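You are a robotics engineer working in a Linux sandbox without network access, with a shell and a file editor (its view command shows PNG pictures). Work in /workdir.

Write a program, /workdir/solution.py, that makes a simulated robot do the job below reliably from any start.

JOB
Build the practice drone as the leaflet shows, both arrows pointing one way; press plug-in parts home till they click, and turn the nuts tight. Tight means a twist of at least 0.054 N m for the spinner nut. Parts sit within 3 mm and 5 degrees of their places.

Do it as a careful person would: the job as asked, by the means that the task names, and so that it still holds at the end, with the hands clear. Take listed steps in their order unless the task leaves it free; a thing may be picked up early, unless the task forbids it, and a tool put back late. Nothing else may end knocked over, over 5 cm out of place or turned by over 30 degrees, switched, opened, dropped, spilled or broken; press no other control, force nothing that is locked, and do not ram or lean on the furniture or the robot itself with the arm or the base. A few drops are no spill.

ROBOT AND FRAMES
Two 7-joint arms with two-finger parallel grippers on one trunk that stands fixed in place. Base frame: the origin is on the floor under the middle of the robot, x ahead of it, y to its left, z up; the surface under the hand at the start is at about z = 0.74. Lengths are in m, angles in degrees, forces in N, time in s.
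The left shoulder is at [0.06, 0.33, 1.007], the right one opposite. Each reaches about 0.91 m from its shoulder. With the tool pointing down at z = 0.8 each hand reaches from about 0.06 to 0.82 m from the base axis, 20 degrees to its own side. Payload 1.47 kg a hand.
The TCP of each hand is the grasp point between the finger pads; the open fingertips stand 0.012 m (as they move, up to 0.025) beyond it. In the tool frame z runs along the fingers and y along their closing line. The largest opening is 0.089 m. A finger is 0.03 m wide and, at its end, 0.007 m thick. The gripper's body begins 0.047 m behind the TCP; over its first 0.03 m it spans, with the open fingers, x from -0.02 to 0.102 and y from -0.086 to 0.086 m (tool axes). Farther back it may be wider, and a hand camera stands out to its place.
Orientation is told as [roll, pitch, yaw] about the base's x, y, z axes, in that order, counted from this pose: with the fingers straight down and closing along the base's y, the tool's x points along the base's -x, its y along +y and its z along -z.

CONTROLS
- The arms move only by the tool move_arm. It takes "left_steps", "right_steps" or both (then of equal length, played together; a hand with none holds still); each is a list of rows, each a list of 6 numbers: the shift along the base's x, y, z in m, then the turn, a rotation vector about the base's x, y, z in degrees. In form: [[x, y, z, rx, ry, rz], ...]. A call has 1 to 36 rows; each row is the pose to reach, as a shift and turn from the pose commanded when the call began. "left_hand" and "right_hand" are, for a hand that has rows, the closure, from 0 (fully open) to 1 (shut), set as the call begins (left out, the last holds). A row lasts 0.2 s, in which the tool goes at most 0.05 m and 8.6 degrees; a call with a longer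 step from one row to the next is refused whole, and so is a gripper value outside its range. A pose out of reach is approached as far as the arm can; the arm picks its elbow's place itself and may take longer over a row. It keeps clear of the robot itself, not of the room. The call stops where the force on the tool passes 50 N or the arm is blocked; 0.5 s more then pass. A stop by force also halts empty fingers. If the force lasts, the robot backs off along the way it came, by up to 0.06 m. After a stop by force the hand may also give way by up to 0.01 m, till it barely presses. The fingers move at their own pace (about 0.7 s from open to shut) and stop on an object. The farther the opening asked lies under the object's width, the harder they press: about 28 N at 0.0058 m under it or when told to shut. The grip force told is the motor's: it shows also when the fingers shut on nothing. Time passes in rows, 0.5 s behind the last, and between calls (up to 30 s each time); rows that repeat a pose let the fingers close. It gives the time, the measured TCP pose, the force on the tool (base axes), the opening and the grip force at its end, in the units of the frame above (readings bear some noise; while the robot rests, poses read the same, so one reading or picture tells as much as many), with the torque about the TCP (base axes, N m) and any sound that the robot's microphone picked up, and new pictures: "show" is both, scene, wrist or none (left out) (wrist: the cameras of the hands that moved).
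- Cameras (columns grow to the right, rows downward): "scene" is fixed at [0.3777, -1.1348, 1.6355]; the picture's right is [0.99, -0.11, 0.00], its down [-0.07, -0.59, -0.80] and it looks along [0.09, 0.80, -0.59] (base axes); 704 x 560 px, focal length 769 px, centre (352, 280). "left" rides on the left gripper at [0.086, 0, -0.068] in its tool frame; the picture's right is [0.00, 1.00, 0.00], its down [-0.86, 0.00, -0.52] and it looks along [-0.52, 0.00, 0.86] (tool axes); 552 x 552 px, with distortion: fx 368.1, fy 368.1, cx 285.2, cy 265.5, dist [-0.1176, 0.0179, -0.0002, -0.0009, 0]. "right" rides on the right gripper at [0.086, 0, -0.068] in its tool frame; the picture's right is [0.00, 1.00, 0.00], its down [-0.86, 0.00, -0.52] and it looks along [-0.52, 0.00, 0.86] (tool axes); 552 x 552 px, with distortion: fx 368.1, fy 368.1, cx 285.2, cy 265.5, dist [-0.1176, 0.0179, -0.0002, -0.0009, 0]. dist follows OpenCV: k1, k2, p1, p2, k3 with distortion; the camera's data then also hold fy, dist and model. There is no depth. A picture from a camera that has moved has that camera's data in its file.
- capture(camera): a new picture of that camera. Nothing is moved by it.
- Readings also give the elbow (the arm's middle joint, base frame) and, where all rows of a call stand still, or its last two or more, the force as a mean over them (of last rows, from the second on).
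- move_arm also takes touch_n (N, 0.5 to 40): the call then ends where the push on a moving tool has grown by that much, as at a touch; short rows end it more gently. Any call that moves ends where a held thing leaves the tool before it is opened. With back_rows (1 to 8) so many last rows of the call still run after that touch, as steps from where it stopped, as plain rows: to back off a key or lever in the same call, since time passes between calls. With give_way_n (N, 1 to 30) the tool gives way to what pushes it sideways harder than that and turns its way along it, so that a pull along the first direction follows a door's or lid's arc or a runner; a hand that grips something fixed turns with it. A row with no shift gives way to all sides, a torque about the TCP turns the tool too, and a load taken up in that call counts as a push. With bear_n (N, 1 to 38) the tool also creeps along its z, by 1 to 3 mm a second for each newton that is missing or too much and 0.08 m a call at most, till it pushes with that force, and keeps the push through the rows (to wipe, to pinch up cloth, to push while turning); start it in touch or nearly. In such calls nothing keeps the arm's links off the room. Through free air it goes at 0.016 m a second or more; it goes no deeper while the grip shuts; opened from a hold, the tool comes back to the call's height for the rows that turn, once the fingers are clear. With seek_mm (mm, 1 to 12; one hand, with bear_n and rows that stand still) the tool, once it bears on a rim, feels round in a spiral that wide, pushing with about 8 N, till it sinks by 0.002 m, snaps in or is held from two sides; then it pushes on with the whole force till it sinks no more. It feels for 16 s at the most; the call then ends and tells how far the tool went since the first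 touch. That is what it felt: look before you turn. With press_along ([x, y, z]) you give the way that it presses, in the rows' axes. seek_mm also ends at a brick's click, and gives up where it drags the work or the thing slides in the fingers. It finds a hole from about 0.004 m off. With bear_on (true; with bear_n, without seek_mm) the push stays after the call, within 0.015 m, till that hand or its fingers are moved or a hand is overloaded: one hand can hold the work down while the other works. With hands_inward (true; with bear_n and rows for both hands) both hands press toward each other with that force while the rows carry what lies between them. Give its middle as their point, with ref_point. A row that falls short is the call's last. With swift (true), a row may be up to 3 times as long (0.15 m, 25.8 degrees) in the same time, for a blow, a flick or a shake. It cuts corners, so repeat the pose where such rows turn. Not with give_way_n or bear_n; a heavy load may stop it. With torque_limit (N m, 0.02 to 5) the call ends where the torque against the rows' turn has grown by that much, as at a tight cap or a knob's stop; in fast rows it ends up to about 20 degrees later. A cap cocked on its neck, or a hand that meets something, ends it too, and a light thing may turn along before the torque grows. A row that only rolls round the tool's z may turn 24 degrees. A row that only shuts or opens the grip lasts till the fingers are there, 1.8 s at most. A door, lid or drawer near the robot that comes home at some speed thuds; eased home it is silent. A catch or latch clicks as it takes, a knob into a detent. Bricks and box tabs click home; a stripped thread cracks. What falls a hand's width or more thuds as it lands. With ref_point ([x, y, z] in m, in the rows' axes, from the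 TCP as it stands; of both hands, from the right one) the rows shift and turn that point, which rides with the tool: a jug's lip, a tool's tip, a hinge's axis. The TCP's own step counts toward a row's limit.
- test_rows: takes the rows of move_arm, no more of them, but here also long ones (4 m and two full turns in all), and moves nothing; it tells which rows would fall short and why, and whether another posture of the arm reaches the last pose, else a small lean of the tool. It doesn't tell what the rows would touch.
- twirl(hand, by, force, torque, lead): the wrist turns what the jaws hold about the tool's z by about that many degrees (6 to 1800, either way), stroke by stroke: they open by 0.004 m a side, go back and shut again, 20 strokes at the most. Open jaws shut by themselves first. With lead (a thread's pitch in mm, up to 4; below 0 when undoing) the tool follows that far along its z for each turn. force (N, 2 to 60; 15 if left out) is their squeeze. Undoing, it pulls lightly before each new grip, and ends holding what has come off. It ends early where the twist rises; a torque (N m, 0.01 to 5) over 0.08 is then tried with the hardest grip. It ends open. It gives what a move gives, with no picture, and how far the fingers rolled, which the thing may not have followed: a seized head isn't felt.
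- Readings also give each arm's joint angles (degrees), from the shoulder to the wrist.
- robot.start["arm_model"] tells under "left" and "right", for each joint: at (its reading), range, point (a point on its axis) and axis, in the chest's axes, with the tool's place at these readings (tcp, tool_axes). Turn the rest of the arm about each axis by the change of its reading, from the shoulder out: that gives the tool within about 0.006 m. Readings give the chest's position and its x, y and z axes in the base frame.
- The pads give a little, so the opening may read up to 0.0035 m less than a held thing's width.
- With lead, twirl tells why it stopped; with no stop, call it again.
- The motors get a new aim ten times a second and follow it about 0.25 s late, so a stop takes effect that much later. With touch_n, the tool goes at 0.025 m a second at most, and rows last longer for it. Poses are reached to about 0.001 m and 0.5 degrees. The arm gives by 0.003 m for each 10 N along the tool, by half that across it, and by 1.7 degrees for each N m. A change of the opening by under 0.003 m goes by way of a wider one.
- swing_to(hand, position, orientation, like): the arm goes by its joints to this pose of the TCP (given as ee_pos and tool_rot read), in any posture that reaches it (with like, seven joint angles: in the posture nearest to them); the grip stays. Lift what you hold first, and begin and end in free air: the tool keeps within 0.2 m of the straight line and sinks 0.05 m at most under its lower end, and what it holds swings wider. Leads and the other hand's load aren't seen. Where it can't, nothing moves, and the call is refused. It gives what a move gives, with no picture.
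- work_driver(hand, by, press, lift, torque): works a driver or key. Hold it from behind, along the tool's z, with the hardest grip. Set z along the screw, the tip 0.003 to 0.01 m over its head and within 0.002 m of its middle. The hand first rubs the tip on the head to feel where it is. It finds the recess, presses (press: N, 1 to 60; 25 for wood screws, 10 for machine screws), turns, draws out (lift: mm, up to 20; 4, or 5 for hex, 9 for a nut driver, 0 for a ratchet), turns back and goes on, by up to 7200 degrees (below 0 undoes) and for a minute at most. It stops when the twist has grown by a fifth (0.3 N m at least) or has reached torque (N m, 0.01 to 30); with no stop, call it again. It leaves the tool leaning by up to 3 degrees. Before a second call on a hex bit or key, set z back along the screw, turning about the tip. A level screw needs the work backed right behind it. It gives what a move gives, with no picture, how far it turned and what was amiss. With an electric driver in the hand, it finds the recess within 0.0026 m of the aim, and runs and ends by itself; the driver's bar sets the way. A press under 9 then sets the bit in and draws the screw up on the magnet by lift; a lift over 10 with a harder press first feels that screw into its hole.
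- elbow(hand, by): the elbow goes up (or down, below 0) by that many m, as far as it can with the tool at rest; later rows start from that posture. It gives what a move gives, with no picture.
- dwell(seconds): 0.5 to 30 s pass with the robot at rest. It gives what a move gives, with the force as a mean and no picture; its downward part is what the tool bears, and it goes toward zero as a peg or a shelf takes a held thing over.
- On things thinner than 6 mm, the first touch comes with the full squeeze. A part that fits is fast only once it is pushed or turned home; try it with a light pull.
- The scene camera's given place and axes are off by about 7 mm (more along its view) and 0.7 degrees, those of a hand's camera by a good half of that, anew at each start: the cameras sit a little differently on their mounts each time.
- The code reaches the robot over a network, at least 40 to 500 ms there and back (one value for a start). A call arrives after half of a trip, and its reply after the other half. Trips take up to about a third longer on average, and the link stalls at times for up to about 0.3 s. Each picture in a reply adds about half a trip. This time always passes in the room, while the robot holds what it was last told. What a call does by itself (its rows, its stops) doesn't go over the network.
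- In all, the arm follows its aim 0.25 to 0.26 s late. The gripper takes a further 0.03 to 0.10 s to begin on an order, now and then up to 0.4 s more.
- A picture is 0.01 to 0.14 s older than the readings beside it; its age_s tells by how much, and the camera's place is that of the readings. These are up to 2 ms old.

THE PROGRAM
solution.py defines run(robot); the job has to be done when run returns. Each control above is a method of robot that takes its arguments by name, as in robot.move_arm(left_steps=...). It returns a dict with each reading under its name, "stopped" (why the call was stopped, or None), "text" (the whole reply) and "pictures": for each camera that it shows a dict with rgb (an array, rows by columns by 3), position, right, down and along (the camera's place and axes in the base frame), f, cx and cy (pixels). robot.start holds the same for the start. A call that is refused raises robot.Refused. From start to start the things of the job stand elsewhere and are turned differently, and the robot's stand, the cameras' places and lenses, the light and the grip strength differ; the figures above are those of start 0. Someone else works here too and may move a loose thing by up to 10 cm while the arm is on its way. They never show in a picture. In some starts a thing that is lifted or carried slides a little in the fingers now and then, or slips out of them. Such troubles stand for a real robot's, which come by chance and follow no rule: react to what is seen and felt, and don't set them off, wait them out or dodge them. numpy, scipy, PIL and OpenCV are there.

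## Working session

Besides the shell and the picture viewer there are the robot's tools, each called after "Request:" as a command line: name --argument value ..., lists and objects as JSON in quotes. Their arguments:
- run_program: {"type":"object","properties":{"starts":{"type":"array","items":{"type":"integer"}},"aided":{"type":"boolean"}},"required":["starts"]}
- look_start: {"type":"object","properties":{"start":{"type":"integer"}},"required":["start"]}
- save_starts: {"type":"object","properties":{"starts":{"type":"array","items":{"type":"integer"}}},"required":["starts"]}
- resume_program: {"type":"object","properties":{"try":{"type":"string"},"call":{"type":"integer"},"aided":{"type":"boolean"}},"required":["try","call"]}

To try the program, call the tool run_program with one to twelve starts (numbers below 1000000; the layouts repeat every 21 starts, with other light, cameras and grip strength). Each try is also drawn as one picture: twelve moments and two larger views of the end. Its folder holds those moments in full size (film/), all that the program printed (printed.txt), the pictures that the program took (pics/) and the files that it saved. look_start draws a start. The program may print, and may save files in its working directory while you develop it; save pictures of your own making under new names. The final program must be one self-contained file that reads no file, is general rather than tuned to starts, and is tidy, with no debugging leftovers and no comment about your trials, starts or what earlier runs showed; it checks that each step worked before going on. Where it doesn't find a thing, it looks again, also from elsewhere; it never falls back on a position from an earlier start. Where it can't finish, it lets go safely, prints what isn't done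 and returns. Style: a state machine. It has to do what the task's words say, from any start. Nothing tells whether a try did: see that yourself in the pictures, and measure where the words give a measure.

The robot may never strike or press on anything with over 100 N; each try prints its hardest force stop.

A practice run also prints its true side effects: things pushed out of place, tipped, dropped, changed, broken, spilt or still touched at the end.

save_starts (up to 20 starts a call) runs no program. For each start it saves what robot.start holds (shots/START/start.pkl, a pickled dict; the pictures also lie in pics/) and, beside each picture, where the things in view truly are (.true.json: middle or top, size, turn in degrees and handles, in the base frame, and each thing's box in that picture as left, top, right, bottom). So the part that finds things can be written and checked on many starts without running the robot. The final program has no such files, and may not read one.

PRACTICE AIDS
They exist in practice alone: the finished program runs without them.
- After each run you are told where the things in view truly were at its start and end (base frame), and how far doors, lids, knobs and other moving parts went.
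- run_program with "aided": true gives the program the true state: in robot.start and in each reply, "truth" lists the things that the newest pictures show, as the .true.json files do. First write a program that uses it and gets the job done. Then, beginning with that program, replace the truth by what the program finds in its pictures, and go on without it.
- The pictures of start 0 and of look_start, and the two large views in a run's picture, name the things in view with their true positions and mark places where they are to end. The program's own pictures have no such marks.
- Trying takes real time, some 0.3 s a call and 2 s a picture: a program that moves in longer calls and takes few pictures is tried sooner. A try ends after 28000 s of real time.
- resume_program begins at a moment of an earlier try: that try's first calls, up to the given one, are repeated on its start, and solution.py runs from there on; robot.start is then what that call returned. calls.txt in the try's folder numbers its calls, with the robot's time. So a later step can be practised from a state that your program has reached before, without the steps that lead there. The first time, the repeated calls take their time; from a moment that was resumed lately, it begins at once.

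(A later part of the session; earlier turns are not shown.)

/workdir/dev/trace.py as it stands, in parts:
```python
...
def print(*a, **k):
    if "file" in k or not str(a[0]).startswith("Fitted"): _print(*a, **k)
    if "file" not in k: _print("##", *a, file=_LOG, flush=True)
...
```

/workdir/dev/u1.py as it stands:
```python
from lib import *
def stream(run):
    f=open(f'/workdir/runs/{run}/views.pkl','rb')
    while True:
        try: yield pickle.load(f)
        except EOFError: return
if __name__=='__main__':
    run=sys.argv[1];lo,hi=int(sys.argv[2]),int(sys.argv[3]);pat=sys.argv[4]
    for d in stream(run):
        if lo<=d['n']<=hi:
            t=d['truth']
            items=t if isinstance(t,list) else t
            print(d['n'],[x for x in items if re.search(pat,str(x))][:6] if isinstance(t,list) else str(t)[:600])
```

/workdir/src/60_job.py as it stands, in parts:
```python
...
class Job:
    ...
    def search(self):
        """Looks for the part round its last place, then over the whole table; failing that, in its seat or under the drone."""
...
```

Request:
run_program --starts '[66,67,70,71,75,77,78,79]'

```text
start 66: the program ran to its end; ended at 2119 s after 708 calls; force stops 0; side effects: none; picture: runs/030_start66/film.png
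truly, at the start (base frame, m): practice drone frame middle [0.665, -0.019, 0.761], turned -98.0 degrees; black propeller middle [0.721, 0.326, 0.761], turned -27.0 degrees; orange propeller middle [0.673, 0.229, 0.761], turned -27.0 degrees; black propeller middle [0.697, 0.277, 0.761], turned -27.0 degrees; orange propeller middle [0.649, 0.181, 0.761], turned -27.0 degrees; red motor middle [0.407, 0.252, 0.763], turned -31.0 degrees; green motor middle [0.545, 0.294, 0.763], turned 86.0 degrees; blue motor middle [0.427, 0.398, 0.763], turned -55.0 degrees; yellow motor middle [0.715, 0.489, 0.763], turned 134.0 degrees; spinner nut middle [0.707, -0.191, 0.751], turned 43.0 degrees; spinner nut middle [0.445, -0.155, 0.751], turned -4.0 degrees; spinner nut middle [0.398, -0.295, 0.751], turned 53.0 degrees; spinner nut middle [0.438, -0.529, 0.751], turned 104.0 degrees; flight controller middle [0.667, -0.374, 0.749], turned -54.0 degrees; white canopy middle [0.606, -0.222, 0.753], turned -106.0 degrees; flight battery middle [0.752, -0.248, 0.752], turned -97.0 degrees
truly, at the end (base frame, m): practice drone frame middle [0.574, 0.019, 0.761], turned -97.0 degrees; black propeller middle [0.693, 0.11, 0.806], turned -1.0 degrees; orange propeller middle [0.482, 0.138, 0.805], turned 29.0 degrees; black propeller middle [0.455, -0.072, 0.805], turned -38.0 degrees; orange propeller middle [0.665, -0.1, 0.805], turned -2.0 degrees; red motor middle [0.693, 0.11, 0.795], turned -37.0 degrees; green motor middle [0.665, -0.1, 0.794], turned 24.0 degrees; blue motor middle [0.455, -0.072, 0.794], turned -95.0 degrees; yellow motor middle [0.482, 0.138, 0.794], turned 84.0 degrees; spinner nut middle [0.693, 0.11, 0.822], turned 81.0 degrees; spinner nut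 middle [0.482, 0.138, 0.821], turned 36.0 degrees; spinner nut middle [0.455, -0.072, 0.821], turned 93.0 degrees; spinner nut middle [0.665, -0.1, 0.821], turned 158.0 degrees; white canopy middle [0.62, 0.013, 0.783], turned -97.0 degrees; flight battery middle [0.544, 0.023, 0.782], turned -98.0 degrees; antenna mast middle [0.488, 0.03, 0.802], turned -168.0 degrees
Trying again: stopped in row 17 (left hand): the held thing left the tool; the commanded pose is now the measured one
The drone is built.
done 16/16 sim 2119.4 real 2269

start 67: the program ran to its end; ended at 2105 s after 687 calls; force stops 0; side effects: none; picture: runs/030_start67/film.png
truly, at the start (base frame, m): practice drone frame middle [0.63, 0.041, 0.761], turned 84.0 degrees; black propeller middle [0.704, 0.459, 0.761], turned 0.0 degrees; orange propeller middle [0.705, 0.351, 0.761], turned 0.0 degrees; black propeller middle [0.704, 0.405, 0.761], turned 0.0 degrees; orange propeller middle [0.705, 0.297, 0.761], turned 0.0 degrees; red motor middle [0.403, 0.089, 0.763], turned -168.0 degrees; green motor middle [0.645, 0.595, 0.763], turned 76.0 degrees; blue motor middle [0.404, 0.214, 0.763], turned 115.0 degrees; yellow motor middle [0.584, 0.215, 0.763], turned -145.0 degrees; spinner nut middle [0.359, -0.258, 0.751], turned 167.0 degrees; spinner nut middle [0.438, -0.127, 0.751], turned -98.0 degrees; spinner nut middle [0.576, -0.146, 0.751], turned 170.0 degrees; spinner nut middle [0.697, -0.33, 0.751], turned -62.0 degrees; flight controller middle [0.44, -0.254, 0.757], turned -150.0 degrees; white canopy middle [0.66, -0.152, 0.753], turned 100.0 degrees; flight battery middle [0.704, -0.234, 0.752], turned 66.0 degrees
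truly, at the end (base frame, m): practice drone frame middle [0.535, 0.06, 0.761], turned 73.0 degrees; black propeller middle [0.667, 0.13, 0.805], turned -61.0 degrees; orange propeller middle [0.464, 0.192, 0.805], turned 32.0 degrees; black propeller middle [0.403, -0.011, 0.805], turned -65.0 degrees; orange propeller middle [0.605, -0.073, 0.805], turned 27.0 degrees; red motor middle [0.403, -0.011, 0.794], turned -167.0 degrees; green motor middle [0.464, 0.192, 0.794], turned 14.0 degrees; blue motor middle [0.667, 0.131, 0.794], turned -167.0 degrees; yellow motor middle [0.605, -0.072, 0.794], turned -166.0 degrees; spinner nut middle [0.403, -0.011, 0.821], turned -164.0 degrees; spinner nut middle [0.464, 0.192, 0.821], turned -57.0 degrees; spinner nut middle [0.667, 0.131, 0.821], turned -180.0 degrees; white canopy middle [0.49, 0.073, 0.783], turned 73.0 degrees; flight battery middle [0.563, 0.051, 0.783], turned 73.0 degrees; antenna mast middle [0.617, 0.035, 0.802], turned -97.0 degrees; motor holder middle [0.425, 0.385, 0.748], turned -90.0 degrees
Trying again: the blue motor has moved
Trying again: the blue motor has moved
The drone is built.
done 16/16 sim 2104.5 real 2282

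start 70: the program ran to its end; ended at 546 s after 219 calls; force stops 0; side effects: none; picture: runs/030_start70/film.png
truly, at the start (base frame, m): practice drone frame middle [0.624, 0.087, 0.761], turned -91.0 degrees; black propeller middle [0.714, 0.474, 0.761], turned -5.0 degrees; orange propeller middle [0.705, 0.366, 0.761], turned -5.0 degrees; black propeller middle [0.709, 0.42, 0.761], turned -5.0 degrees; orange propeller middle [0.7, 0.312, 0.761], turned -5.0 degrees; red motor middle [0.456, 0.119, 0.763], turned -166.0 degrees; green motor middle [0.56, 0.26, 0.763], turned -31.0 degrees; blue motor middle [0.56, 0.349, 0.763], turned 52.0 degrees; yellow motor middle [0.435, 0.582, 0.763], turned -162.0 degrees; spinner nut middle [0.62, -0.262, 0.751], turned 165.0 degrees; spinner nut middle [0.447, 0.022, 0.751], turned 121.0 degrees; spinner nut middle [0.516, -0.252, 0.759], turned 136.0 degrees; spinner nut middle [0.513, -0.075, 0.751], turned 106.0 degrees; flight controller middle [0.557, -0.22, 0.757], turned -77.0 degrees; white canopy middle [0.769, -0.286, 0.753], turned 35.0 degrees; flight battery middle [0.77, -0.112, 0.752], turned -127.0 degrees
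truly, at the end (base frame, m): practice drone frame middle [0.685, -0.324, 0.765], turned -36.0 degrees; black propeller middle [0.714, 0.474, 0.761], turned -5.0 degrees; orange propeller middle [0.705, 0.366, 0.761], turned -5.0 degrees; black propeller middle [0.709, 0.42, 0.761], turned -5.0 degrees; orange propeller middle [0.7, 0.312, 0.761], turned -5.0 degrees; red motor middle [0.456, 0.119, 0.763], turned -166.0 degrees; green motor middle [0.56, 0.26, 0.763], turned -31.0 degrees; blue motor middle [0.56, 0.349, 0.763], turned 52.0 degrees; yellow motor middle [0.435, 0.582, 0.763], turned -162.0 degrees; spinner nut middle [0.62, -0.262, 0.751], turned 165.0 degrees; spinner nut middle [0.447, 0.022, 0.751], turned 121.0 degrees; spinner nut middle [0.516, -0.252, 0.759], turned 136.0 degrees; spinner nut middle [0.513, -0.075, 0.751], turned 106.0 degrees; flight controller middle [0.713, -0.286, 0.784], turned -36.0 degrees; white canopy middle [0.713, -0.286, 0.787], turned 144.0 degrees; flight battery middle [0.664, -0.367, 0.795], turned -154.0 degrees
Trying again: the battery did not go home
Trying again: the spot is not free
Trying again: stopped in row 9 (right hand): the force on the tool changed by as much as was asked; the commanded pose now lies on the row's line, as far along as the tool got
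Trying again: stopped in row 8 (right hand): the force on the tool changed by as much as was asked; the commanded pose now lies on the row's line, as far along as the tool got
Trying again: stopped in row 11 (right hand): the force on the tool changed by as much as was asked; the commanded pose now lies on the row's line, as far along as the tool got
Trying again: stopped in row 11 (right hand): the force on the tool changed by as much as was asked; the commanded pose now lies on the row's line, as far along as the tool got
Trying again: stopped in row 11 (right hand): the force on the tool changed by as much as was asked; the commanded pose now lies on the row's line, as far along as the tool got
Trying again: stopped in row 11 (right hand): the force on the tool changed by as much as was asked; the commanded pose now lies on the row's line, as far along as the tool got
Trying again: stopped in row 11 (right hand): the force on the tool changed by as much as was asked; the commanded pose now lies on the row's line, as far along as the tool got
Trying again: stopped in row 11 (right hand): the force on the tool changed by as much as was asked; the commanded pose now lies on the row's line, as far along as the tool got
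Trying again: stopped in row 12 (right hand): the force on the tool changed by as much as was asked; the commanded pose now lies on the row's line, as far along as the tool got
Trying again: stopped in row 11 (right hand): the force on the tool changed by as much as was asked; the commanded pose now lies on the row's line, as far along as the tool got
Stopped: stopped in row 11 (right hand): the force on the tool changed by as much as was asked; the commanded pose now lies on the row's line, as far along as the tool got. Not done: battery, red motor on the red arm, green motor on the green arm, blue motor on the blue arm, yellow motor on the yellow arm, antenna mast, black propeller on the red arm, black propeller on the blue arm, orange propeller on the green arm, orange propeller on the yellow arm, spinner nut on the red arm, spinner nut on the green arm, spinner nut on the blue arm, spinner nut on the yellow arm.
done 2/16 sim 545.8 real 612

start 71: the program ran to its end; ended at 1900 s after 620 calls; force stops 0; side effects: none; picture: runs/030_start71/film.png
truly, at the start (base frame, m): practice drone frame middle [0.563, 0.099, 0.761], turned -82.0 degrees; black propeller middle [0.664, 0.46, 0.761], turned 7.0 degrees; orange propeller middle [0.677, 0.353, 0.761], turned 7.0 degrees; black propeller middle [0.67, 0.407, 0.761], turned 7.0 degrees; orange propeller middle [0.683, 0.299, 0.761], turned 7.0 degrees; red motor middle [0.39, 0.099, 0.763], turned 21.0 degrees; green motor middle [0.721, 0.549, 0.763], turned 20.0 degrees; blue motor middle [0.448, 0.394, 0.771], turned -124.0 degrees; yellow motor middle [0.384, 0.163, 0.763], turned 143.0 degrees; spinner nut middle [0.516, -0.128, 0.751], turned 74.0 degrees; spinner nut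 middle [0.621, -0.262, 0.751], turned 25.0 degrees; spinner nut middle [0.439, -0.281, 0.759], turned 61.0 degrees; spinner nut middle [0.501, -0.075, 0.751], turned -130.0 degrees; flight controller middle [0.481, -0.477, 0.749], turned 151.0 degrees; white canopy middle [0.721, -0.186, 0.753], turned -160.0 degrees; flight battery middle [0.785, -0.088, 0.752], turned -149.0 degrees
truly, at the end (base frame, m): practice drone frame middle [0.531, 0.084, 0.761], turned -91.0 degrees; black propeller middle [0.638, 0.188, 0.805], turned -48.0 degrees; orange propeller middle [0.427, 0.192, 0.805], turned 40.0 degrees; black propeller middle [0.423, -0.02, 0.805], turned -43.0 degrees; orange propeller middle [0.634, -0.024, 0.805], turned 44.0 degrees; red motor middle [0.638, 0.188, 0.794], turned 30.0 degrees; green motor middle [0.635, -0.024, 0.794], turned -29.0 degrees; blue motor middle [0.423, -0.02, 0.794], turned -149.0 degrees; yellow motor middle [0.427, 0.192, 0.794], turned 151.0 degrees; spinner nut middle [0.427, 0.192, 0.821], turned 106.0 degrees; spinner nut middle [0.423, -0.02, 0.821], turned 67.0 degrees; spinner nut middle [0.635, -0.024, 0.821], turned 77.0 degrees; spinner nut middle [0.638, 0.188, 0.821], turned -104.0 degrees; white canopy middle [0.578, 0.083, 0.783], turned -91.0 degrees; flight battery middle [0.5, 0.085, 0.782], turned 90.0 degrees; antenna mast middle [0.445, 0.086, 0.802], turned -85.0 degrees
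The drone is built.
done 16/16 sim 1899.6 real 2063

start 75: the program ran to its end; ended at 2403 s after 769 calls; force stops 0; side effects: none; picture: runs/030_start75/film.png
truly, at the start (base frame, m): practice drone frame middle [0.535, 0.001, 0.761], turned -85.0 degrees; black propeller middle [0.602, 0.414, 0.761], turned -1.0 degrees; orange propeller middle [0.601, 0.306, 0.761], turned -1.0 degrees; black propeller middle [0.602, 0.36, 0.761], turned -1.0 degrees; orange propeller middle [0.6, 0.252, 0.761], turned -1.0 degrees; red motor middle [0.514, 0.509, 0.763], turned 95.0 degrees; green motor middle [0.446, 0.175, 0.763], turned -2.0 degrees; blue motor middle [0.604, 0.184, 0.763], turned -107.0 degrees; yellow motor middle [0.76, 0.39, 0.763], turned -2.0 degrees; spinner nut middle [0.363, -0.462, 0.751], turned -135.0 degrees; spinner nut middle [0.362, -0.302, 0.751], turned 101.0 degrees; spinner nut middle [0.351, -0.07, 0.751], turned -79.0 degrees; spinner nut middle [0.533, -0.182, 0.751], turned 24.0 degrees; flight controller middle [0.355, -0.237, 0.749], turned -63.0 degrees; white canopy middle [0.651, -0.468, 0.753], turned 156.0 degrees; flight battery middle [0.664, -0.189, 0.752], turned 93.0 degrees
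truly, at the end (base frame, m): practice drone frame middle [0.58, -0.044, 0.761], turned -85.0 degrees; black propeller middle [0.677, 0.071, 0.805], turned -43.0 degrees; orange propeller middle [0.465, 0.052, 0.805], turned 54.0 degrees; black propeller middle [0.484, -0.158, 0.805], turned -43.0 degrees; orange propeller middle [0.695, -0.14, 0.805], turned 7.0 degrees; red motor middle [0.676, 0.071, 0.794], turned 37.0 degrees; green motor middle [0.695, -0.14, 0.794], turned -23.0 degrees; blue motor middle [0.484, -0.159, 0.794], turned -144.0 degrees; yellow motor middle [0.465, 0.053, 0.794], turned -22.0 degrees; spinner nut middle [0.695, -0.14, 0.821], turned -82.0 degrees; spinner nut middle [0.676, 0.071, 0.821], turned 79.0 degrees; spinner nut middle [0.465, 0.053, 0.821], turned -172.0 degrees; spinner nut middle [0.484, -0.159, 0.821], turned 46.0 degrees; white canopy middle [0.627, -0.039, 0.783], turned 95.0 degrees; flight battery middle [0.55, -0.046, 0.782], turned 96.0 degrees; antenna mast middle [0.494, -0.051, 0.802], turned -127.0 degrees
Trying again: the spinner nut is not where it was
Trying again: the fingers did not close on the part
Trying again: the spinner nut has moved
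Trying again: the spinner nut has moved
Trying again: there is no way to move the spinner nut
The drone is built.
done 16/16 sim 2402.9 real 2851

start 77: the program ran to its end; ended at 2328 s after 730 calls; force stops 0; side effects: none; picture: runs/030_start77/film.png
truly, at the start (base frame, m): practice drone frame middle [0.49, 0.014, 0.761], turned 90.0 degrees; black propeller middle [0.608, 0.401, 0.761], turned 10.0 degrees; orange propeller middle [0.627, 0.295, 0.761], turned 10.0 degrees; black propeller middle [0.618, 0.348, 0.761], turned 10.0 degrees; orange propeller middle [0.637, 0.241, 0.761], turned 10.0 degrees; red motor middle [0.497, 0.338, 0.763], turned -172.0 degrees; green motor middle [0.429, 0.185, 0.763], turned -56.0 degrees; blue motor middle [0.525, 0.185, 0.763], turned -77.0 degrees; yellow motor middle [0.621, 0.49, 0.763], turned 11.0 degrees; spinner nut middle [0.414, -0.171, 0.751], turned -156.0 degrees; spinner nut middle [0.546, -0.479, 0.748], turned 120.0 degrees; spinner nut middle [0.681, -0.09, 0.751], turned 70.0 degrees; spinner nut middle [0.629, -0.416, 0.751], turned -20.0 degrees; flight controller middle [0.477, -0.151, 0.749], turned 136.0 degrees; white canopy middle [0.654, -0.297, 0.753], turned -177.0 degrees; flight battery middle [0.788, -0.304, 0.752], turned -118.0 degrees
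truly, at the end (base frame, m): practice drone frame middle [0.489, 0.013, 0.761], turned 91.0 degrees; black propeller middle [0.593, 0.121, 0.805], turned -46.0 degrees; orange propeller middle [0.381, 0.117, 0.805], turned 43.0 degrees; black propeller middle [0.386, -0.095, 0.805], turned -43.0 degrees; orange propeller middle [0.597, -0.091, 0.805], turned 40.0 degrees; red motor middle [0.385, -0.095, 0.794], turned 153.0 degrees; green motor middle [0.381, 0.117, 0.794], turned -88.0 degrees; blue motor middle [0.593, 0.121, 0.794], turned -87.0 degrees; yellow motor middle [0.597, -0.091, 0.794], turned -27.0 degrees; spinner nut middle [0.593, 0.121, 0.821], turned -152.0 degrees; spinner nut middle [0.385, -0.095, 0.821], turned -7.0 degrees; spinner nut middle [0.381, 0.117, 0.821], turned -105.0 degrees; spinner nut middle [0.597, -0.091, 0.821], turned 24.0 degrees; white canopy middle [0.442, 0.012, 0.783], turned 91.0 degrees; flight battery middle [0.519, 0.013, 0.782], turned -90.0 degrees; antenna mast middle [0.575, 0.014, 0.802], turned -45.0 degrees
Trying again: stopped in row 11 (right hand): the held thing left the tool; the commanded pose is now the measured one
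The drone is built.
done 16/16 sim 2327.4 real 2465

start 78: the program ran to its end; ended at 2386 s after 813 calls; force stops 0; side effects: none; picture: runs/030_start78/film.png
truly, at the start (base frame, m): practice drone frame middle [0.64, 0.04, 0.761], turned 16.0 degrees; black propeller middle [0.679, 0.429, 0.761], turned 31.0 degrees; orange propeller middle [0.735, 0.336, 0.761], turned 31.0 degrees; black propeller middle [0.707, 0.382, 0.761], turned 31.0 degrees; orange propeller middle [0.763, 0.29, 0.761], turned 31.0 degrees; red motor middle [0.408, 0.462, 0.763], turned -34.0 degrees; green motor middle [0.571, 0.274, 0.763], turned 124.0 degrees; blue motor middle [0.426, 0.091, 0.763], turned 53.0 degrees; yellow motor middle [0.59, 0.602, 0.763], turned 114.0 degrees; spinner nut middle [0.593, -0.431, 0.751], turned 5.0 degrees; spinner nut middle [0.416, 0.039, 0.751], turned -21.0 degrees; spinner nut middle [0.535, -0.43, 0.751], turned 124.0 degrees; spinner nut middle [0.413, -0.133, 0.751], turned -34.0 degrees; flight controller middle [0.469, -0.198, 0.757], turned 146.0 degrees; white canopy middle [0.841, -0.248, 0.753], turned -153.0 degrees; flight battery middle [0.706, -0.257, 0.752], turned -49.0 degrees
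truly, at the end (base frame, m): practice drone frame middle [0.579, -0.002, 0.761], turned -4.0 degrees; black propeller middle [0.48, 0.11, 0.805], turned 35.0 degrees; orange propeller middle [0.691, 0.096, 0.805], turned -36.0 degrees; black propeller middle [0.678, -0.115, 0.805], turned -1.0 degrees; orange propeller middle [0.466, -0.101, 0.805], turned -48.0 degrees; red motor middle [0.48, 0.11, 0.794], turned -66.0 degrees; green motor middle [0.691, 0.096, 0.794], turned 120.0 degrees; blue motor middle [0.677, -0.115, 0.794], turned -3.0 degrees; yellow motor middle [0.466, -0.101, 0.794], turned 57.0 degrees; spinner nut middle [0.677, -0.115, 0.821], turned 47.0 degrees; spinner nut middle [0.48, 0.11, 0.821], turned -46.0 degrees; spinner nut middle [0.466, -0.101, 0.821], turned 166.0 degrees; spinner nut middle [0.691, 0.096, 0.821], turned -55.0 degrees; white canopy middle [0.582, 0.044, 0.783], turned 176.0 degrees; flight battery middle [0.577, -0.032, 0.782], turned -3.0 degrees; antenna mast middle [0.573, -0.088, 0.802], turned 19.0 degrees
Trying again: stopped in row 1 (right hand): the held thing left the tool; the commanded pose is now the measured one
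Trying again: the red motor has slipped out
Trying again: the yellow motor has moved
Trying again: the yellow motor has moved
The drone is built.
done 16/16 sim 2385.6 real 2745

start 79: the program ran to its end; ended at 2008 s after 634 calls; force stops 0; side effects: none; picture: runs/030_start79/film.png
truly, at the start (base frame, m): practice drone frame middle [0.559, 0.085, 0.761], turned 68.0 degrees; black propeller middle [0.668, 0.488, 0.761], turned -23.0 degrees; orange propeller middle [0.625, 0.388, 0.761], turned -23.0 degrees; black propeller middle [0.646, 0.438, 0.761], turned -23.0 degrees; orange propeller middle [0.603, 0.339, 0.761], turned -23.0 degrees; red motor middle [0.482, 0.355, 0.763], turned 14.0 degrees; green motor middle [0.342, 0.172, 0.763], turned 53.0 degrees; blue motor middle [0.37, 0.373, 0.763], turned 141.0 degrees; yellow motor middle [0.495, 0.42, 0.763], turned -141.0 degrees; spinner nut middle [0.367, 0.051, 0.751], turned -142.0 degrees; spinner nut middle [0.601, -0.106, 0.751], turned -21.0 degrees; spinner nut middle [0.461, -0.137, 0.751], turned -178.0 degrees; spinner nut middle [0.65, -0.147, 0.751], turned 68.0 degrees; flight controller middle [0.585, -0.166, 0.749], turned 159.0 degrees; white canopy middle [0.503, -0.477, 0.753], turned -69.0 degrees; flight battery middle [0.672, -0.339, 0.752], turned -179.0 degrees
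truly, at the end (base frame, m): practice drone frame middle [0.559, 0.085, 0.761], turned 68.0 degrees; black propeller middle [0.697, 0.144, 0.805], turned -66.0 degrees; orange propeller middle [0.5, 0.222, 0.805], turned 21.0 degrees; black propeller middle [0.422, 0.025, 0.805], turned -74.0 degrees; orange propeller middle [0.619, -0.052, 0.805], turned 23.0 degrees; red motor middle [0.422, 0.026, 0.794], turned -49.0 degrees; green motor middle [0.5, 0.223, 0.794], turned 70.0 degrees; blue motor middle [0.697, 0.144, 0.794], turned 131.0 degrees; yellow motor middle [0.619, -0.053, 0.794], turned -170.0 degrees; spinner nut middle [0.5, 0.223, 0.821], turned -87.0 degrees; spinner nut middle [0.697, 0.144, 0.821], turned -154.0 degrees; spinner nut middle [0.422, 0.026, 0.821], turned 94.0 degrees; white canopy middle [0.516, 0.102, 0.783], turned -112.0 degrees; flight battery middle [0.587, 0.074, 0.782], turned -112.0 degrees; antenna mast middle [0.639, 0.053, 0.802], turned -9.0 degrees; motor holder middle [0.425, 0.385, 0.748], turned -90.0 degrees
The drone is built.
done 16/16 sim 2007.7 real 2122
```

```bash
cd /workdir; cp -r src tmp/src_030; grep -v genexpr runs/030_start70/trace.txt | grep -B32 -A42 "battery did not go home" | cut -c1-230
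```

```text
     find battery: ['0.93 [ 770.6 -111.3    0. ] y52.8 t0.0']
     plan fit direct=True right cost 30 lean 20 w34 from [ 770.6 -111.3    0. ] y52.8 t0.0 to [594.2  86.1  30. ] y89.2 t0.0 0.1s
grasp [battery] real 382
  125 306.2 r move_11 {'hand': 0.48} [ 772.3 -112.5   91.6] y-37.4 t20.1 F[-0.4 -0.6  0.6] w46.4 J=[ -6  54 -14  57  66]   
  126 309.4 r move_8 {'touch_n': 8, 'hand': 0.48} [ 772.5 -113.2   69. ] y-37.4 t20.2 F[-0.3  0.2  0.3] w46.4 J=[ -7  55 -14  55  66]   
  127 310.3 r move_1 {'show': 'wrist'} [ 772.5 -113.2   68.8] y-37.4 t20.2 F[ 0.6 -0.1  1. ] w46.4 J=[ -7  55 -14  55  66]   
     fit/grasp 0.94 n199 d[-0.4 -0.   0. ][ 0.  0. -0.]
  128 312.2 r move_1  [ 772.5 -113.    67.3] y-37.2 t19.9 F[ 0.4 -0.6 -0.7] w46.4 J=[ -6  54 -14  56  66]   
  129 315.2 r move_11 {'touch_n': 5} [ 772.2 -113.    35.5] y-37.2 t19.9 F[-0.2  0.2  0.2] w46.4 J=[ -7  54 -14  53  67]   
  130 317.1 r move_4 {'hand': 1.0} [ 772.2 -113.1   35.1] y-37.2 t19.9 F[1.2 0.3 0.2] w35.0 J=[ -7  54 -14  53  67]   
  131 318.1 r move_1 {'show': 'wrist'} [ 772.1 -113.1   35.1] y-37.2 t19.9 F[-0.2 -0.4 -0.8] w35.0 J=[ -7  54 -14  53  67]   
     fit/grasp 0.85 n199 d[-0.  -0.1  0. ][-0. -0.  0.]
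  132 320.6 r move_8  [ 772.3 -113.2   68.5] y-37.2 t19.9 F[0.4 0.7 0. ] w35.0 J=[ -7  54 -14  56  66]   
carry [battery] real 396
  133 321.6 r move_1 {'show': 'wrist'} [ 772.1 -113.3   68. ] y-37.2 t19.9 F[-0.9  0.  -0.9] w35.0 J=[ -7  54 -14  56  66]   
  134 324.6 r move_10  [ 771.9 -112.4  113.8] y-37.2 t19.9 F[0.1 0.1 0. ] w35.0 J=[ -7  52 -13  61  65]   
  135 329.6 r move_20  [600.2  83.4 113.5] y-1.4 t20.1 F[ 0.6 -0.4 -1.2] w35.0 J=[  1  88 -22  42  57]   
  136 330.8 r move_2  [596.3  87.9 113.2] y-0.5 t20.1 F[ 0.5 -0.3 -1.1] w35.0 J=[  2  88 -22  41  56]   
  137 332.6 r move_5 {'touch_n': 8} [596.9  88.2 100.2] y-0.4 t20.1 F[ 0.   0.1 -1.5] w35.0 J=[  1  88 -22  40  57]   
line_up [battery] real 406
  138 333.5 r move_1 {'show': 'wrist'} [596.8  88.3 100.3] y-0.5 t20.1 F[ 0.8 -0.3  0. ] w35.0 J=[  1  88 -22  40  57]   
     fit/track_frame 0.86 n479 d[-0.   0.1  0. ][ 0.  0. -0.]
  139 335.0 r move_2  [596.2  85.8  97.2] y-1.1 t19.7 F[-0.5  0.4 -1.1] w35.0 J=[  2  89 -22  40  57]   
  140 335.9 r move_1 {'show': 'wrist'} [596.3  85.8  97.2] y-1.1 t19.7 F[ 0.1 -0.5 -1.2] w35.0 J=[  2  89 -22  40  57]   
     fit/track_frame 0.79 n500 d[-0.1 -0.1  0. ][0. 0. 0.]
insert [battery] real 411
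  141 337.8 r move_4  [596.4  85.   85.7] y-1.0 t20.2 F[ 0.7 -0.1 -1. ] w35.0 J=[  1  89 -23  38  58]   
  142 341.5 r move_17 {'touch_n': 7} [595.8  85.6  71. ] y-0.9 t20.2 F[ 0.8  0.3 -0.7] w35.0 J=[  0  89 -23  37  59]  the force on the tool changed by as much as was asked 
press_home [battery] real 415
  143 358.9 r move_3 {'bear_n': 12, 'seek_mm': 3} [592.6  89.6  67.3] y-4.0 t20.3 F[-6.6 -3.3  9.4] w34.9 J=[ -1  88 -23  37  62]   {'the right tool went since the first touch': [-0.0033, 0.0039, -0.0039]}
  144 366.2 r move_33 {'bear_n': 12} [595.2  90.6  67. ] y-4.9 t20.5 F[-0.9  1.8  9.2] w34.9 J=[ -2  88 -23  37  63]   
  145 369.3 r move_8  [593.5  88.2  88.8] y-4.0 t20.0 F[-0.2 -0.1 -3.5] w34.7 J=[ -1  88 -22  40  61]   
## Trying again: the battery did not go home
recover [battery] real 448
  146 370.3 r move_1  [593.5  88.1  88.6] y-4.0 t20.0 F[-0.8 -0.5 -4.4] w34.7 J=[ -1  88 -22  40  61]   
put_back [battery] real 449
carry [battery] real 449
  147 371.4 r move_1 {'show': 'wrist'} [593.5  88.1  88.6] y-4.0 t20.0 F[ 0.6  0.4 -3.7] w34.7 J=[ -1  88 -22  40  61]   
  148 374.0 r move_8  [593.9  87.7 119.5] y-4.0 t19.9 F[-0.3 -0.5 -4. ] w34.7 J=[  0  87 -21  44  59]   
  149 378.9 r move_20  [ 698.5 -202.4  118.7] y-29.1 t19.9 F[-0.6 -0.6 -3.5] w34.7 J=[ -9  96 -15  38  55]   
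  150 381.1 r move_7  [ 719.9 -257.7  118.8] y-34.1 t20.0 F[-0.3  0.3 -3.8] w34.7 J=[-10  93 -13  39  53]   
  151 385.0 r move_15 {'touch_n': 8} [ 720.  -258.    67.8] y-34.1 t20.1 F[-0.8  1.2 -3.1] w34.7 J=[-11  94 -13  33  55]   
set_down [battery] real 460
  152 385.9 r move_1 {'show': 'wrist'} [ 720.  -258.1   68. ] y-34.1 t20.1 F[-0.2  0.5 -4. ] w34.7 J=[-10  94 -13  33  55]   
  153 387.3 r move_8 {'touch_n': 2.5} [ 720.  -257.8   67.4] y-34.1 t20.2 F[ 0.4 -1.  -2.5] w34.7 J=[-11  94 -13  33  55]  the force on the tool changed by as much as was asked 
## Trying again: the spot is not free
recover [battery] real 463
  154 388.3 r move_1  [ 719.5 -257.4   67.3] y-34.1 t20.3 F[-0.6 -0.2 -1.3] w34.7 J=[-11  94 -13  33  55]   
put_back [battery] real 464
carry [battery] real 464
  155 389.4 r move_1 {'show': 'wrist'} [ 719.4 -257.3   67.3] y-34.2 t20.3 F[ 0.3 -0.6 -3.2] w34.7 J=[-11  94 -13  33  55]   
  156 392.2 r move_9  [ 719.4 -257.8  110.4] y-34.1 t20.0 F[-0.2  0.1 -4.3] w34.7 J=[-10  93 -13  38  53]   
  157 397.0 r move_20  [ 669.1 -352.4  109.7] y56.2 t19.6 F[ 0.9 -0.2 -4.2] w34.7 J=[ 32 103   2  40 -66]   
  158 399.4 r move_12 {'touch_n': 8} [ 669.3 -352.1   87.9] y56.1 t19.6 F[ 0.4 -0.7 -1.7] w34.7 J=[ 31 104   2  37 -66]  the force on the tool changed by as much as was asked 
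## Trying again: stopped in row 9 (right hand): the force on the tool changed by as much as was asked; the commanded pose now lies on the row's line, as far along as the tool got
recover [battery] real 475
  159 400.4 r move_1  [ 669.2 -352.1   87.9] y56.1 t19.7 F[ 1.1  0.7 -3.3] w34.7 J=[ 31 104   2  37 -66]   
put_back [battery] real 476
carry [battery] real 476
  160 401.6 r move_1 {'show': 'wrist'} [ 669.3 -352.1   87.9] y56.1 t19.6 F[ 0.2 -0.1 -2.3] w34.7 J=[ 31 104   2  37 -66]   
  161 403.9 r move_7  [ 669.  -352.4  109.9] y56.1 t19.8 F[-0.2  0.4 -0.9] w34.7 J=[ 31 103   2  40 -66]   
  162 408.7 r move_20  [ 666.6 -360.2  110.5] y-59.8 t20.0 F[-1.  -0.7 -1.7] w34.7 J=[-18 104 -14  40  72]   
  163 410.1 r move_3  [ 666.2 -361.4  111.1] y-64.0 t20.0 F[-0.1  0.7 -1.9] w34.7 J=[-19 102 -14  42  76]   
  164 412.5 r move_12 {'touch_n': 8} [ 665.9 -360.8   91.1] y-63.9 t19.9 F[-0.6  0.1 -1.4] w34.7 J=[-19 103 -14  40  76]  the force on the tool changed by as much as was asked 
## Trying again: stopped in row 8 (right hand): the force on the tool changed by as much as was asked; the commanded pose now lies on the row's line, as far along as the tool got
recover [battery] real 487
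  165 413.5 r move_1  [ 666.  -360.6   93.1] y-63.9 t20.0 F[-0.7  0.1 -1.2] w34.7 J=[-19 103 -14  40  76]   
put_back [battery] real 488
carry [battery] real 488
  166 414.7 r move_1 {'show': 'wrist'} [ 666.1 -360.6   93.2] y-63.9 t20.0 F[ 0.2  0.3 -0.7] w34.7 J=[-19 103 -14  40  76]   
  167 417.7 r move_6  [ 666.2 -361.6  109. ] y-63.9 t20.0 F[ 0.4 -1.4 -1.3] w34.7 J=[-19 102 -14  42  76]   
  168 420.8 r move_12  [ 663.9 -371.5  109.6] y-93.7 t20.0 F[ 0.3 -0.4 -0.6] w34.7 J=[-24  90  -7  57  99]   
  169 423.9 r move_12 {'touch_n': 8} [ 664.  -372.4   78.6] y-94.1 t19.6 F[-0.7 -0.8 -0.9] w34.7 J=[-23  91  -6  54 100]  the force on the tool changed by as much as was asked 
## Trying again: stopped in row 11 (right hand): the force on the tool changed by as much as was asked; the commanded pose now lies on the row's line, as far along as the tool got
recover [battery] real 499
```

```bash
cd /workdir/dev; cat pic.py; python pic.py 030_start70 131 133 138 140 147 152
```

```text
from u1 import *
run=sys.argv[1];ns=[int(x) for x in sys.argv[2:]];ims=[]
for d in stream(run):
    if d['n'] in ns:
        im=cv2.imdecode(d['pic']['rgb'],1)[:,:,::-1].copy();cv2.putText(im,str(d['n']),(5,20),0,.6,(0,255,255),2);ims.append(im)
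    if d['n']>max(ns): break
k=min(3,len(ims));ims+=[ims[0]*0]*(-len(ims)%k)
cv2.imwrite('/workdir/tmp/p.png',np.vstack([np.hstack(ims[i:i+k]) for i in range(0,len(ims),k)]))
```

View /workdir/tmp/p.png

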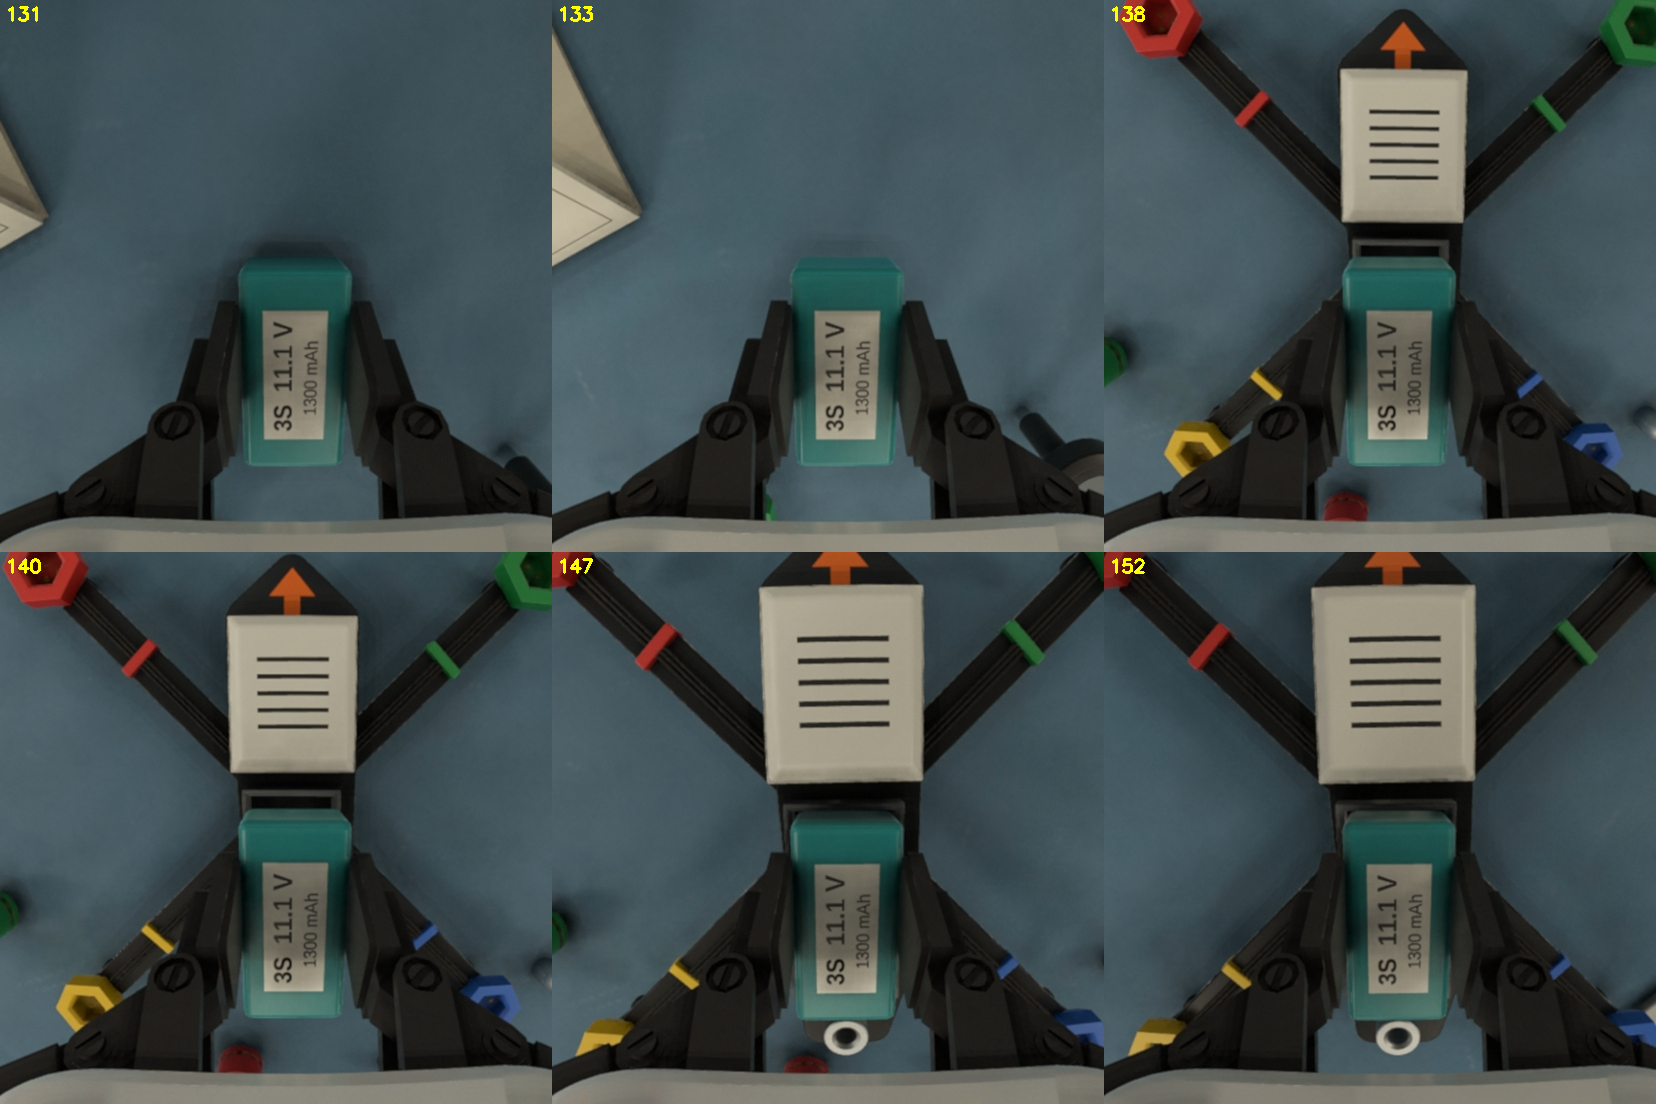

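```bash
cd /workdir; cat > dev/z4.py <<'EOF'
import re,glob,sys,collections
rows=collections.defaultdict(list)
for f in sorted(glob.glob('/workdir/runs/0[23]*/trace.txt')):
    if f[14:17]<'022': continue
    L=[l for l in open(f) if 'genexpr' not in l];lean=None
    for i,l in enumerate(L):
        m=re.search(r'direct=True (\w+) cost \d+ lean (\d+) w(\d+)',l)
        if m: lean=m[1][0]+m[2]+'w'+m[3]
        m=re.match(r'insert \[(.*)\]',l)
        if m:
            def z(s): return float(re.search(r'\[ *[-\d.]+ +[-\d.]+ +([-\d.]+) *\] y',s)[1])
            try: z0=z(L[i+1])-21;out=[f'{z(L[i+2])-z0:.1f}'+'*'*("'snap'" in L[i+2] or "'click'" in L[i+2])]
            except Exception: continue
            j=i+4
            while 'bear_n' in L[j]: out.append(f'{z(L[j])-z0:.1f}'+'*'*("'snap'" in L[j] or "'click'" in L[j]));j+=1
            rows[m[1].split()[-1]].append((f[14:17]+'_'+f.split('start')[1].split('/')[0],lean,out))
for k,v in rows.items():
    print(k,len(v),'needed more:',sum(len(r[2])>1 for r in v))
    print('   ','; '.join(f'{a} {b} {" ".join(c)}' for a,b,c in v if len(c)>1 or k=='battery'))
EOF
python dev/z4.py | cut -c1-2200
```

```text
controller 62 needed more: 3
    027_52 l0w36 3.1 1.8*; 029_94 l0w36 3.5 -0.4*; 030_70 r10w36 2.5 1.4*
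canopy 61 needed more: 11
    026_22 r10w58 3.4 -0.3*; 026_28 r10w48 3.1 -0.8*; 027_45 r0w48 3.7 -0.4*; 027_46 r0w48 4.4 0.8*; 027_47 r0w48 5.6 1.0*; 028_56 r0w48 4.5 0.7*; 028_61 r0w48 3.4 -0.2*; 029_63 r0w48 4.8 0.0*; 029_64 r10w58 4.9 -0.2*; 030_66 r0w48 4.2 -0.6*; 030_78 r20w58 4.8 0.7*
battery 62 needed more: 40
    023_25 r0w34 6.7; 023_26 r20w34 6.5; 023_27 r0w34 6.7; 023_31 l10w34 5.2; 023_34 r0w34 5.2; 023_35 r0w34 5.3; 023_39 r20w34 5.6; 023_40 r0w34 5.5; 024_21 l0w34 5.6; 024_22 l0w34 5.9; 024_24 r0w34 6.0; 024_28 r0w34 6.1; 024_32 r20w34 6.6; 024_33 r0w34 5.1; 024_41 l0w34 5.9; 025_42 r0w34 4.8; 025_43 l0w34 5.1; 025_44 r0w34 6.5; 025_51 r10w34 6.1; 025_53 r20w34 5.8; 025_57 r0w34 6.2; 025_58 r0w34 5.4; 026_21 r0w34 5.7 0.6*; 026_22 l0w34 5.9 0.7*; 026_24 r0w34 6.0 0.9*; 026_28 r20w34 5.9 -0.3*; 026_29 r0w34 5.4 -0.3*; 026_33 r0w34 5.4 0.7*; 026_41 l20w34 5.8 0.9*; 026_53 r20w34 8.1 3.1*; 027_45 r0w34 6.1 0.1*; 027_46 r0w34 6.4 0.4*; 027_47 r20w34 5.8 0.9*; 027_48 r0w34 5.5 0.4*; 027_49 r20w34 4.8 0.0*; 027_50 r0w34 7.4 0.7*; 027_52 l10w34 6.6 1.4*; 027_54 r0w34 7.0 1.6*; 028_55 r0w34 5.3 0.4*; 028_56 r20w34 4.6 0.2*; 028_60 r20w34 8.7 3.8*; 028_61 r0w34 5.1 0.9*; 028_62 l20w34 5.8 0.3*; 028_68 r20w34 5.9 0.4*; 028_69 r0w34 7.6 3.3*; 028_73 l10w34 6.7 2.0*; 029_63 r0w34 4.8 -0.2*; 029_64 l0w34 6.1 0.6*; 029_65 r0w34 5.4 0.2*; 029_72 r10w34 6.0 0.7*; 029_74 r20w34 5.7 0.8*; 029_80 r0w34 5.7 0.4*; 029_90 r0w34 5.3 -0.1*; 029_94 l10w34 5.9 0.8*; 030_66 r0w34 5.8 0.0*; 030_67 r0w34 4.6 -0.5*; 030_70 r20w34 6.3 2.6 2.3; 030_71 r0w34 6.4 0.9*; 030_75 r0w34 5.9 1.0*; 030_77 r20w34 5.7 0.8*; 030_78 r0w34 5.8 0.6*; 030_79 r0w34 5.6 0.4*
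motor 242 needed more: 47
    026_21 l0w28 4.8 0.4*; 026_22 l0w28 5.4 4.7 -2.6*; 026_22 l0w28 5.3 0.2*; 026_22 l0w28 4.6 -0.1*; 026_24 l0w28 4.7 -0.3*; 026_28 l0w28 3.6 -0.3*; 026_29 l0w28 5.9 1.4*; 026_41 l0w28 3.5 -0.3*; 026_41 l0w28 0.0 -1.0*; 027_45 l10w28 4.5 0.6*; 027_45 l0w28 5.1 1.3*; 027_46 r0w28 5.2 0.7*; 027_47 l0w28 5.3 5.0 -0.5*; 027_47 r0w28 4.5 0.4*; 027_49 l10w28 4.6 -1.2*; 027_49 l0w28 5.4 0.5*; 027_50 l0w28 5.1 0.7*; 027_50 r0w28 4.3 0.6*; 027_52 l0w28 4.6 0.2*; 027_52 l0w28 4.5 -0.6*; 027_54 l0w28 3.5 -0.2*; 028_55 l0w28 5.4 0.6*; 028_56 l0w28 4.8 0.1*; 028_56 l0w28 5.2 0.9*; 028_61 l10w28 3.8 -0.5*; 028_61 l10w28 5.2 0.5*; 028_62 l0w28 4.1 -0.6*; 028_62 l0w28 3.7 -0.9*; 028_68 l0w28 4.7 0.9*; 028_73 l0w28 5.1 0.5*; 029_63 l10w28 1.7 0.8*; 029_63 l0w28 4.7 0.4*; 029_64 l0w28 3.5 -1.1*; 029_64 l0w28 4.5 0.0*; 029_72 l0w28 4.7 0.8*; 029_74 l0w28 5.7 7.3 5.8; 029_74 l0w28 3.5 -0.6*; 029_74 l0w28 5.7 0.9*; 029_80 l20w28 4.6 -0.8*; 029_80 l0w28 5.1 0.4*; 029_90 l0w28 5.8 1.1*; 029_90 l0w28 4.7 -0.9*; 029_94 l0w28 3.5 -0.6*; 030_67 l0w28 5.4 0.6*; 030_67 l0w28 3.7 -0.6*; 030_79 l0w28 4.2 -0.2*; 030_79 l0w28 3.8 0.2*
mast 60 needed more: 2
    027_52 l0w38 8.5 0.3*; 029_64 r0w38 10.4 -0.6*
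propeller 219 needed more: 58
    026_21 r10w16 17.4 -1.6; 026_21 l0w16 14.8 -0.5; 026_22 r10w16 6.0 0.1; 026_22 l0w16 3.4 -2.3; 026_24 l0w16 14.7 -0.6; 026_24 l25w16 18.2 10.1 9.6; 026_28 l0w16 15.7 -0.2; 026_28 l10w16 15.3 -0.3; 026_29 l0w16 3.6 -1.4; 026_29 l10w16 5.8 -0.3*; 026_41 r0w16 16.3 -1.1; 026_41 r0w16 15.2 -4.2; 027_45 l0w16 15.3 0.1; 027_45 l10w16 8.9 -3.4; 027_46 l0w16 7.3 0.1*; 027_46 l0w16 15.4 -0.3; 027_47 l0w16 15.4 -0.2; 027_49 l10w16 15.9 15.1* 14.0; 027_50 l0w16 3.6 -2.0; 027_50 l0w16 15.0 0.1; 027_52 l0w16 15.7 0.0; 027_52 l0w16 15.1 14.9 -0.7; 028_60 l0w16 15.7 -0.3; 028_60 l0w16 4.7 -2.2; 028_60 l0w16 14.9 -0.5; 028_61 l0w16 15.7 -0.3; 028_61 r0w16 5.0 -1.4; 028_61 l0w16 14.8 -0.3; 028_62 l0w16 14.9 -0.3; 028_68 l0w16 14.3 -0.5*; 028_68 l0w16 15.9 -0.1; 028_69 l0w16 14.8 -1.0; 028_73 l0w16 15.8 0.2; 028_73 l0w16 13.2 -3.6; 028_73 l0w16 4.2 0.8*; 029_64 l0w16 14.8 -0.4; 029_64 l0w16 15.9 -0.1; 029_64 l0w16 14.5 -1.0; 029_65 l0w16 14.3 -2.7; 029_72 l0w16 15.2 -0.6; 029_74 l0w16 15.0 -0.4; 029_80 l0w16 17.0 0.0; 029_80 l0w16 14.2 -1.1; 029_90 l0w16 4.1 0.2; 029_90 l0w16 15.8 0.1; 029_94 l0w16 14.8 -1.2; 029_94 l0w16 15.3 -0.9; 030_66 l0w16 14.2 -1.4; 030_66 l0w16 15.1 -2.3; 030_67 l0w16 15.6 -0.2; 030_67 l0w16 15.9 0.2; 030_67 l0w16 15.0 0.0; 030_71 l0w16 14.8 -1.1; 030_75 l10w16 10.0 -0.5*; 030_75 l0w16 15.4 -0.1; 030_77 l0w16 14.6 -2.8; 030_78 l0w16 13.2 -1.9; 030_79 l0w16 14.3 -2.8
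rotor 4 needed more: 4
    026_21 l0w16 4.1 -2.3 -3.1*; 026_22 l0w16 0.7 -0.6 -1.9*; 026_28 l0w16 -0.1 -2.1 -2.0*; 026_41 l0w16 -0.1 -1.9 -3.1*
```

```bash
cd /workdir; sed -n 140,147p runs/030_start70/calls.txt | cut -c1-160; cat src/*.py > solution.py; cat >> solution.py <<'EOF'
def run(robot):
    np.set_printoptions(suppress=True)
    def show(tag, r):
        print(tag, r["right_ee_pos"], r["right_tool_rot"], r["right_contact_force"], r["right_grip_width"], re.findall(r"heard: (.*)", r["text"]),
              [(t["name"][-7:], t["centre"], t["yaw"], t["tilt"]) for t in r.get("truth") or [] if re.search("battery|frame", t["name"])])
    z = [[0] * 6] * 3
    show("start", robot.move_arm(right_steps=z, show="wrist"))
    for f in 12, 16, 22, 30:
        show(f, robot.move_arm(right_steps=z * 3, bear_n=f, press_along=[0, 0, -1], show="wrist"))
    show("open", robot.move_arm(right_steps=z, right_hand=.5, show="wrist"))
EOF
```

```text
140 335.9 s move_arm
141 337.8 s move_arm
142 341.5 s move_arm
143 358.9 s move_arm
144 366.2 s move_arm
145 369.3 s move_arm
146 370.3 s move_arm
147 371.4 s move_arm
```

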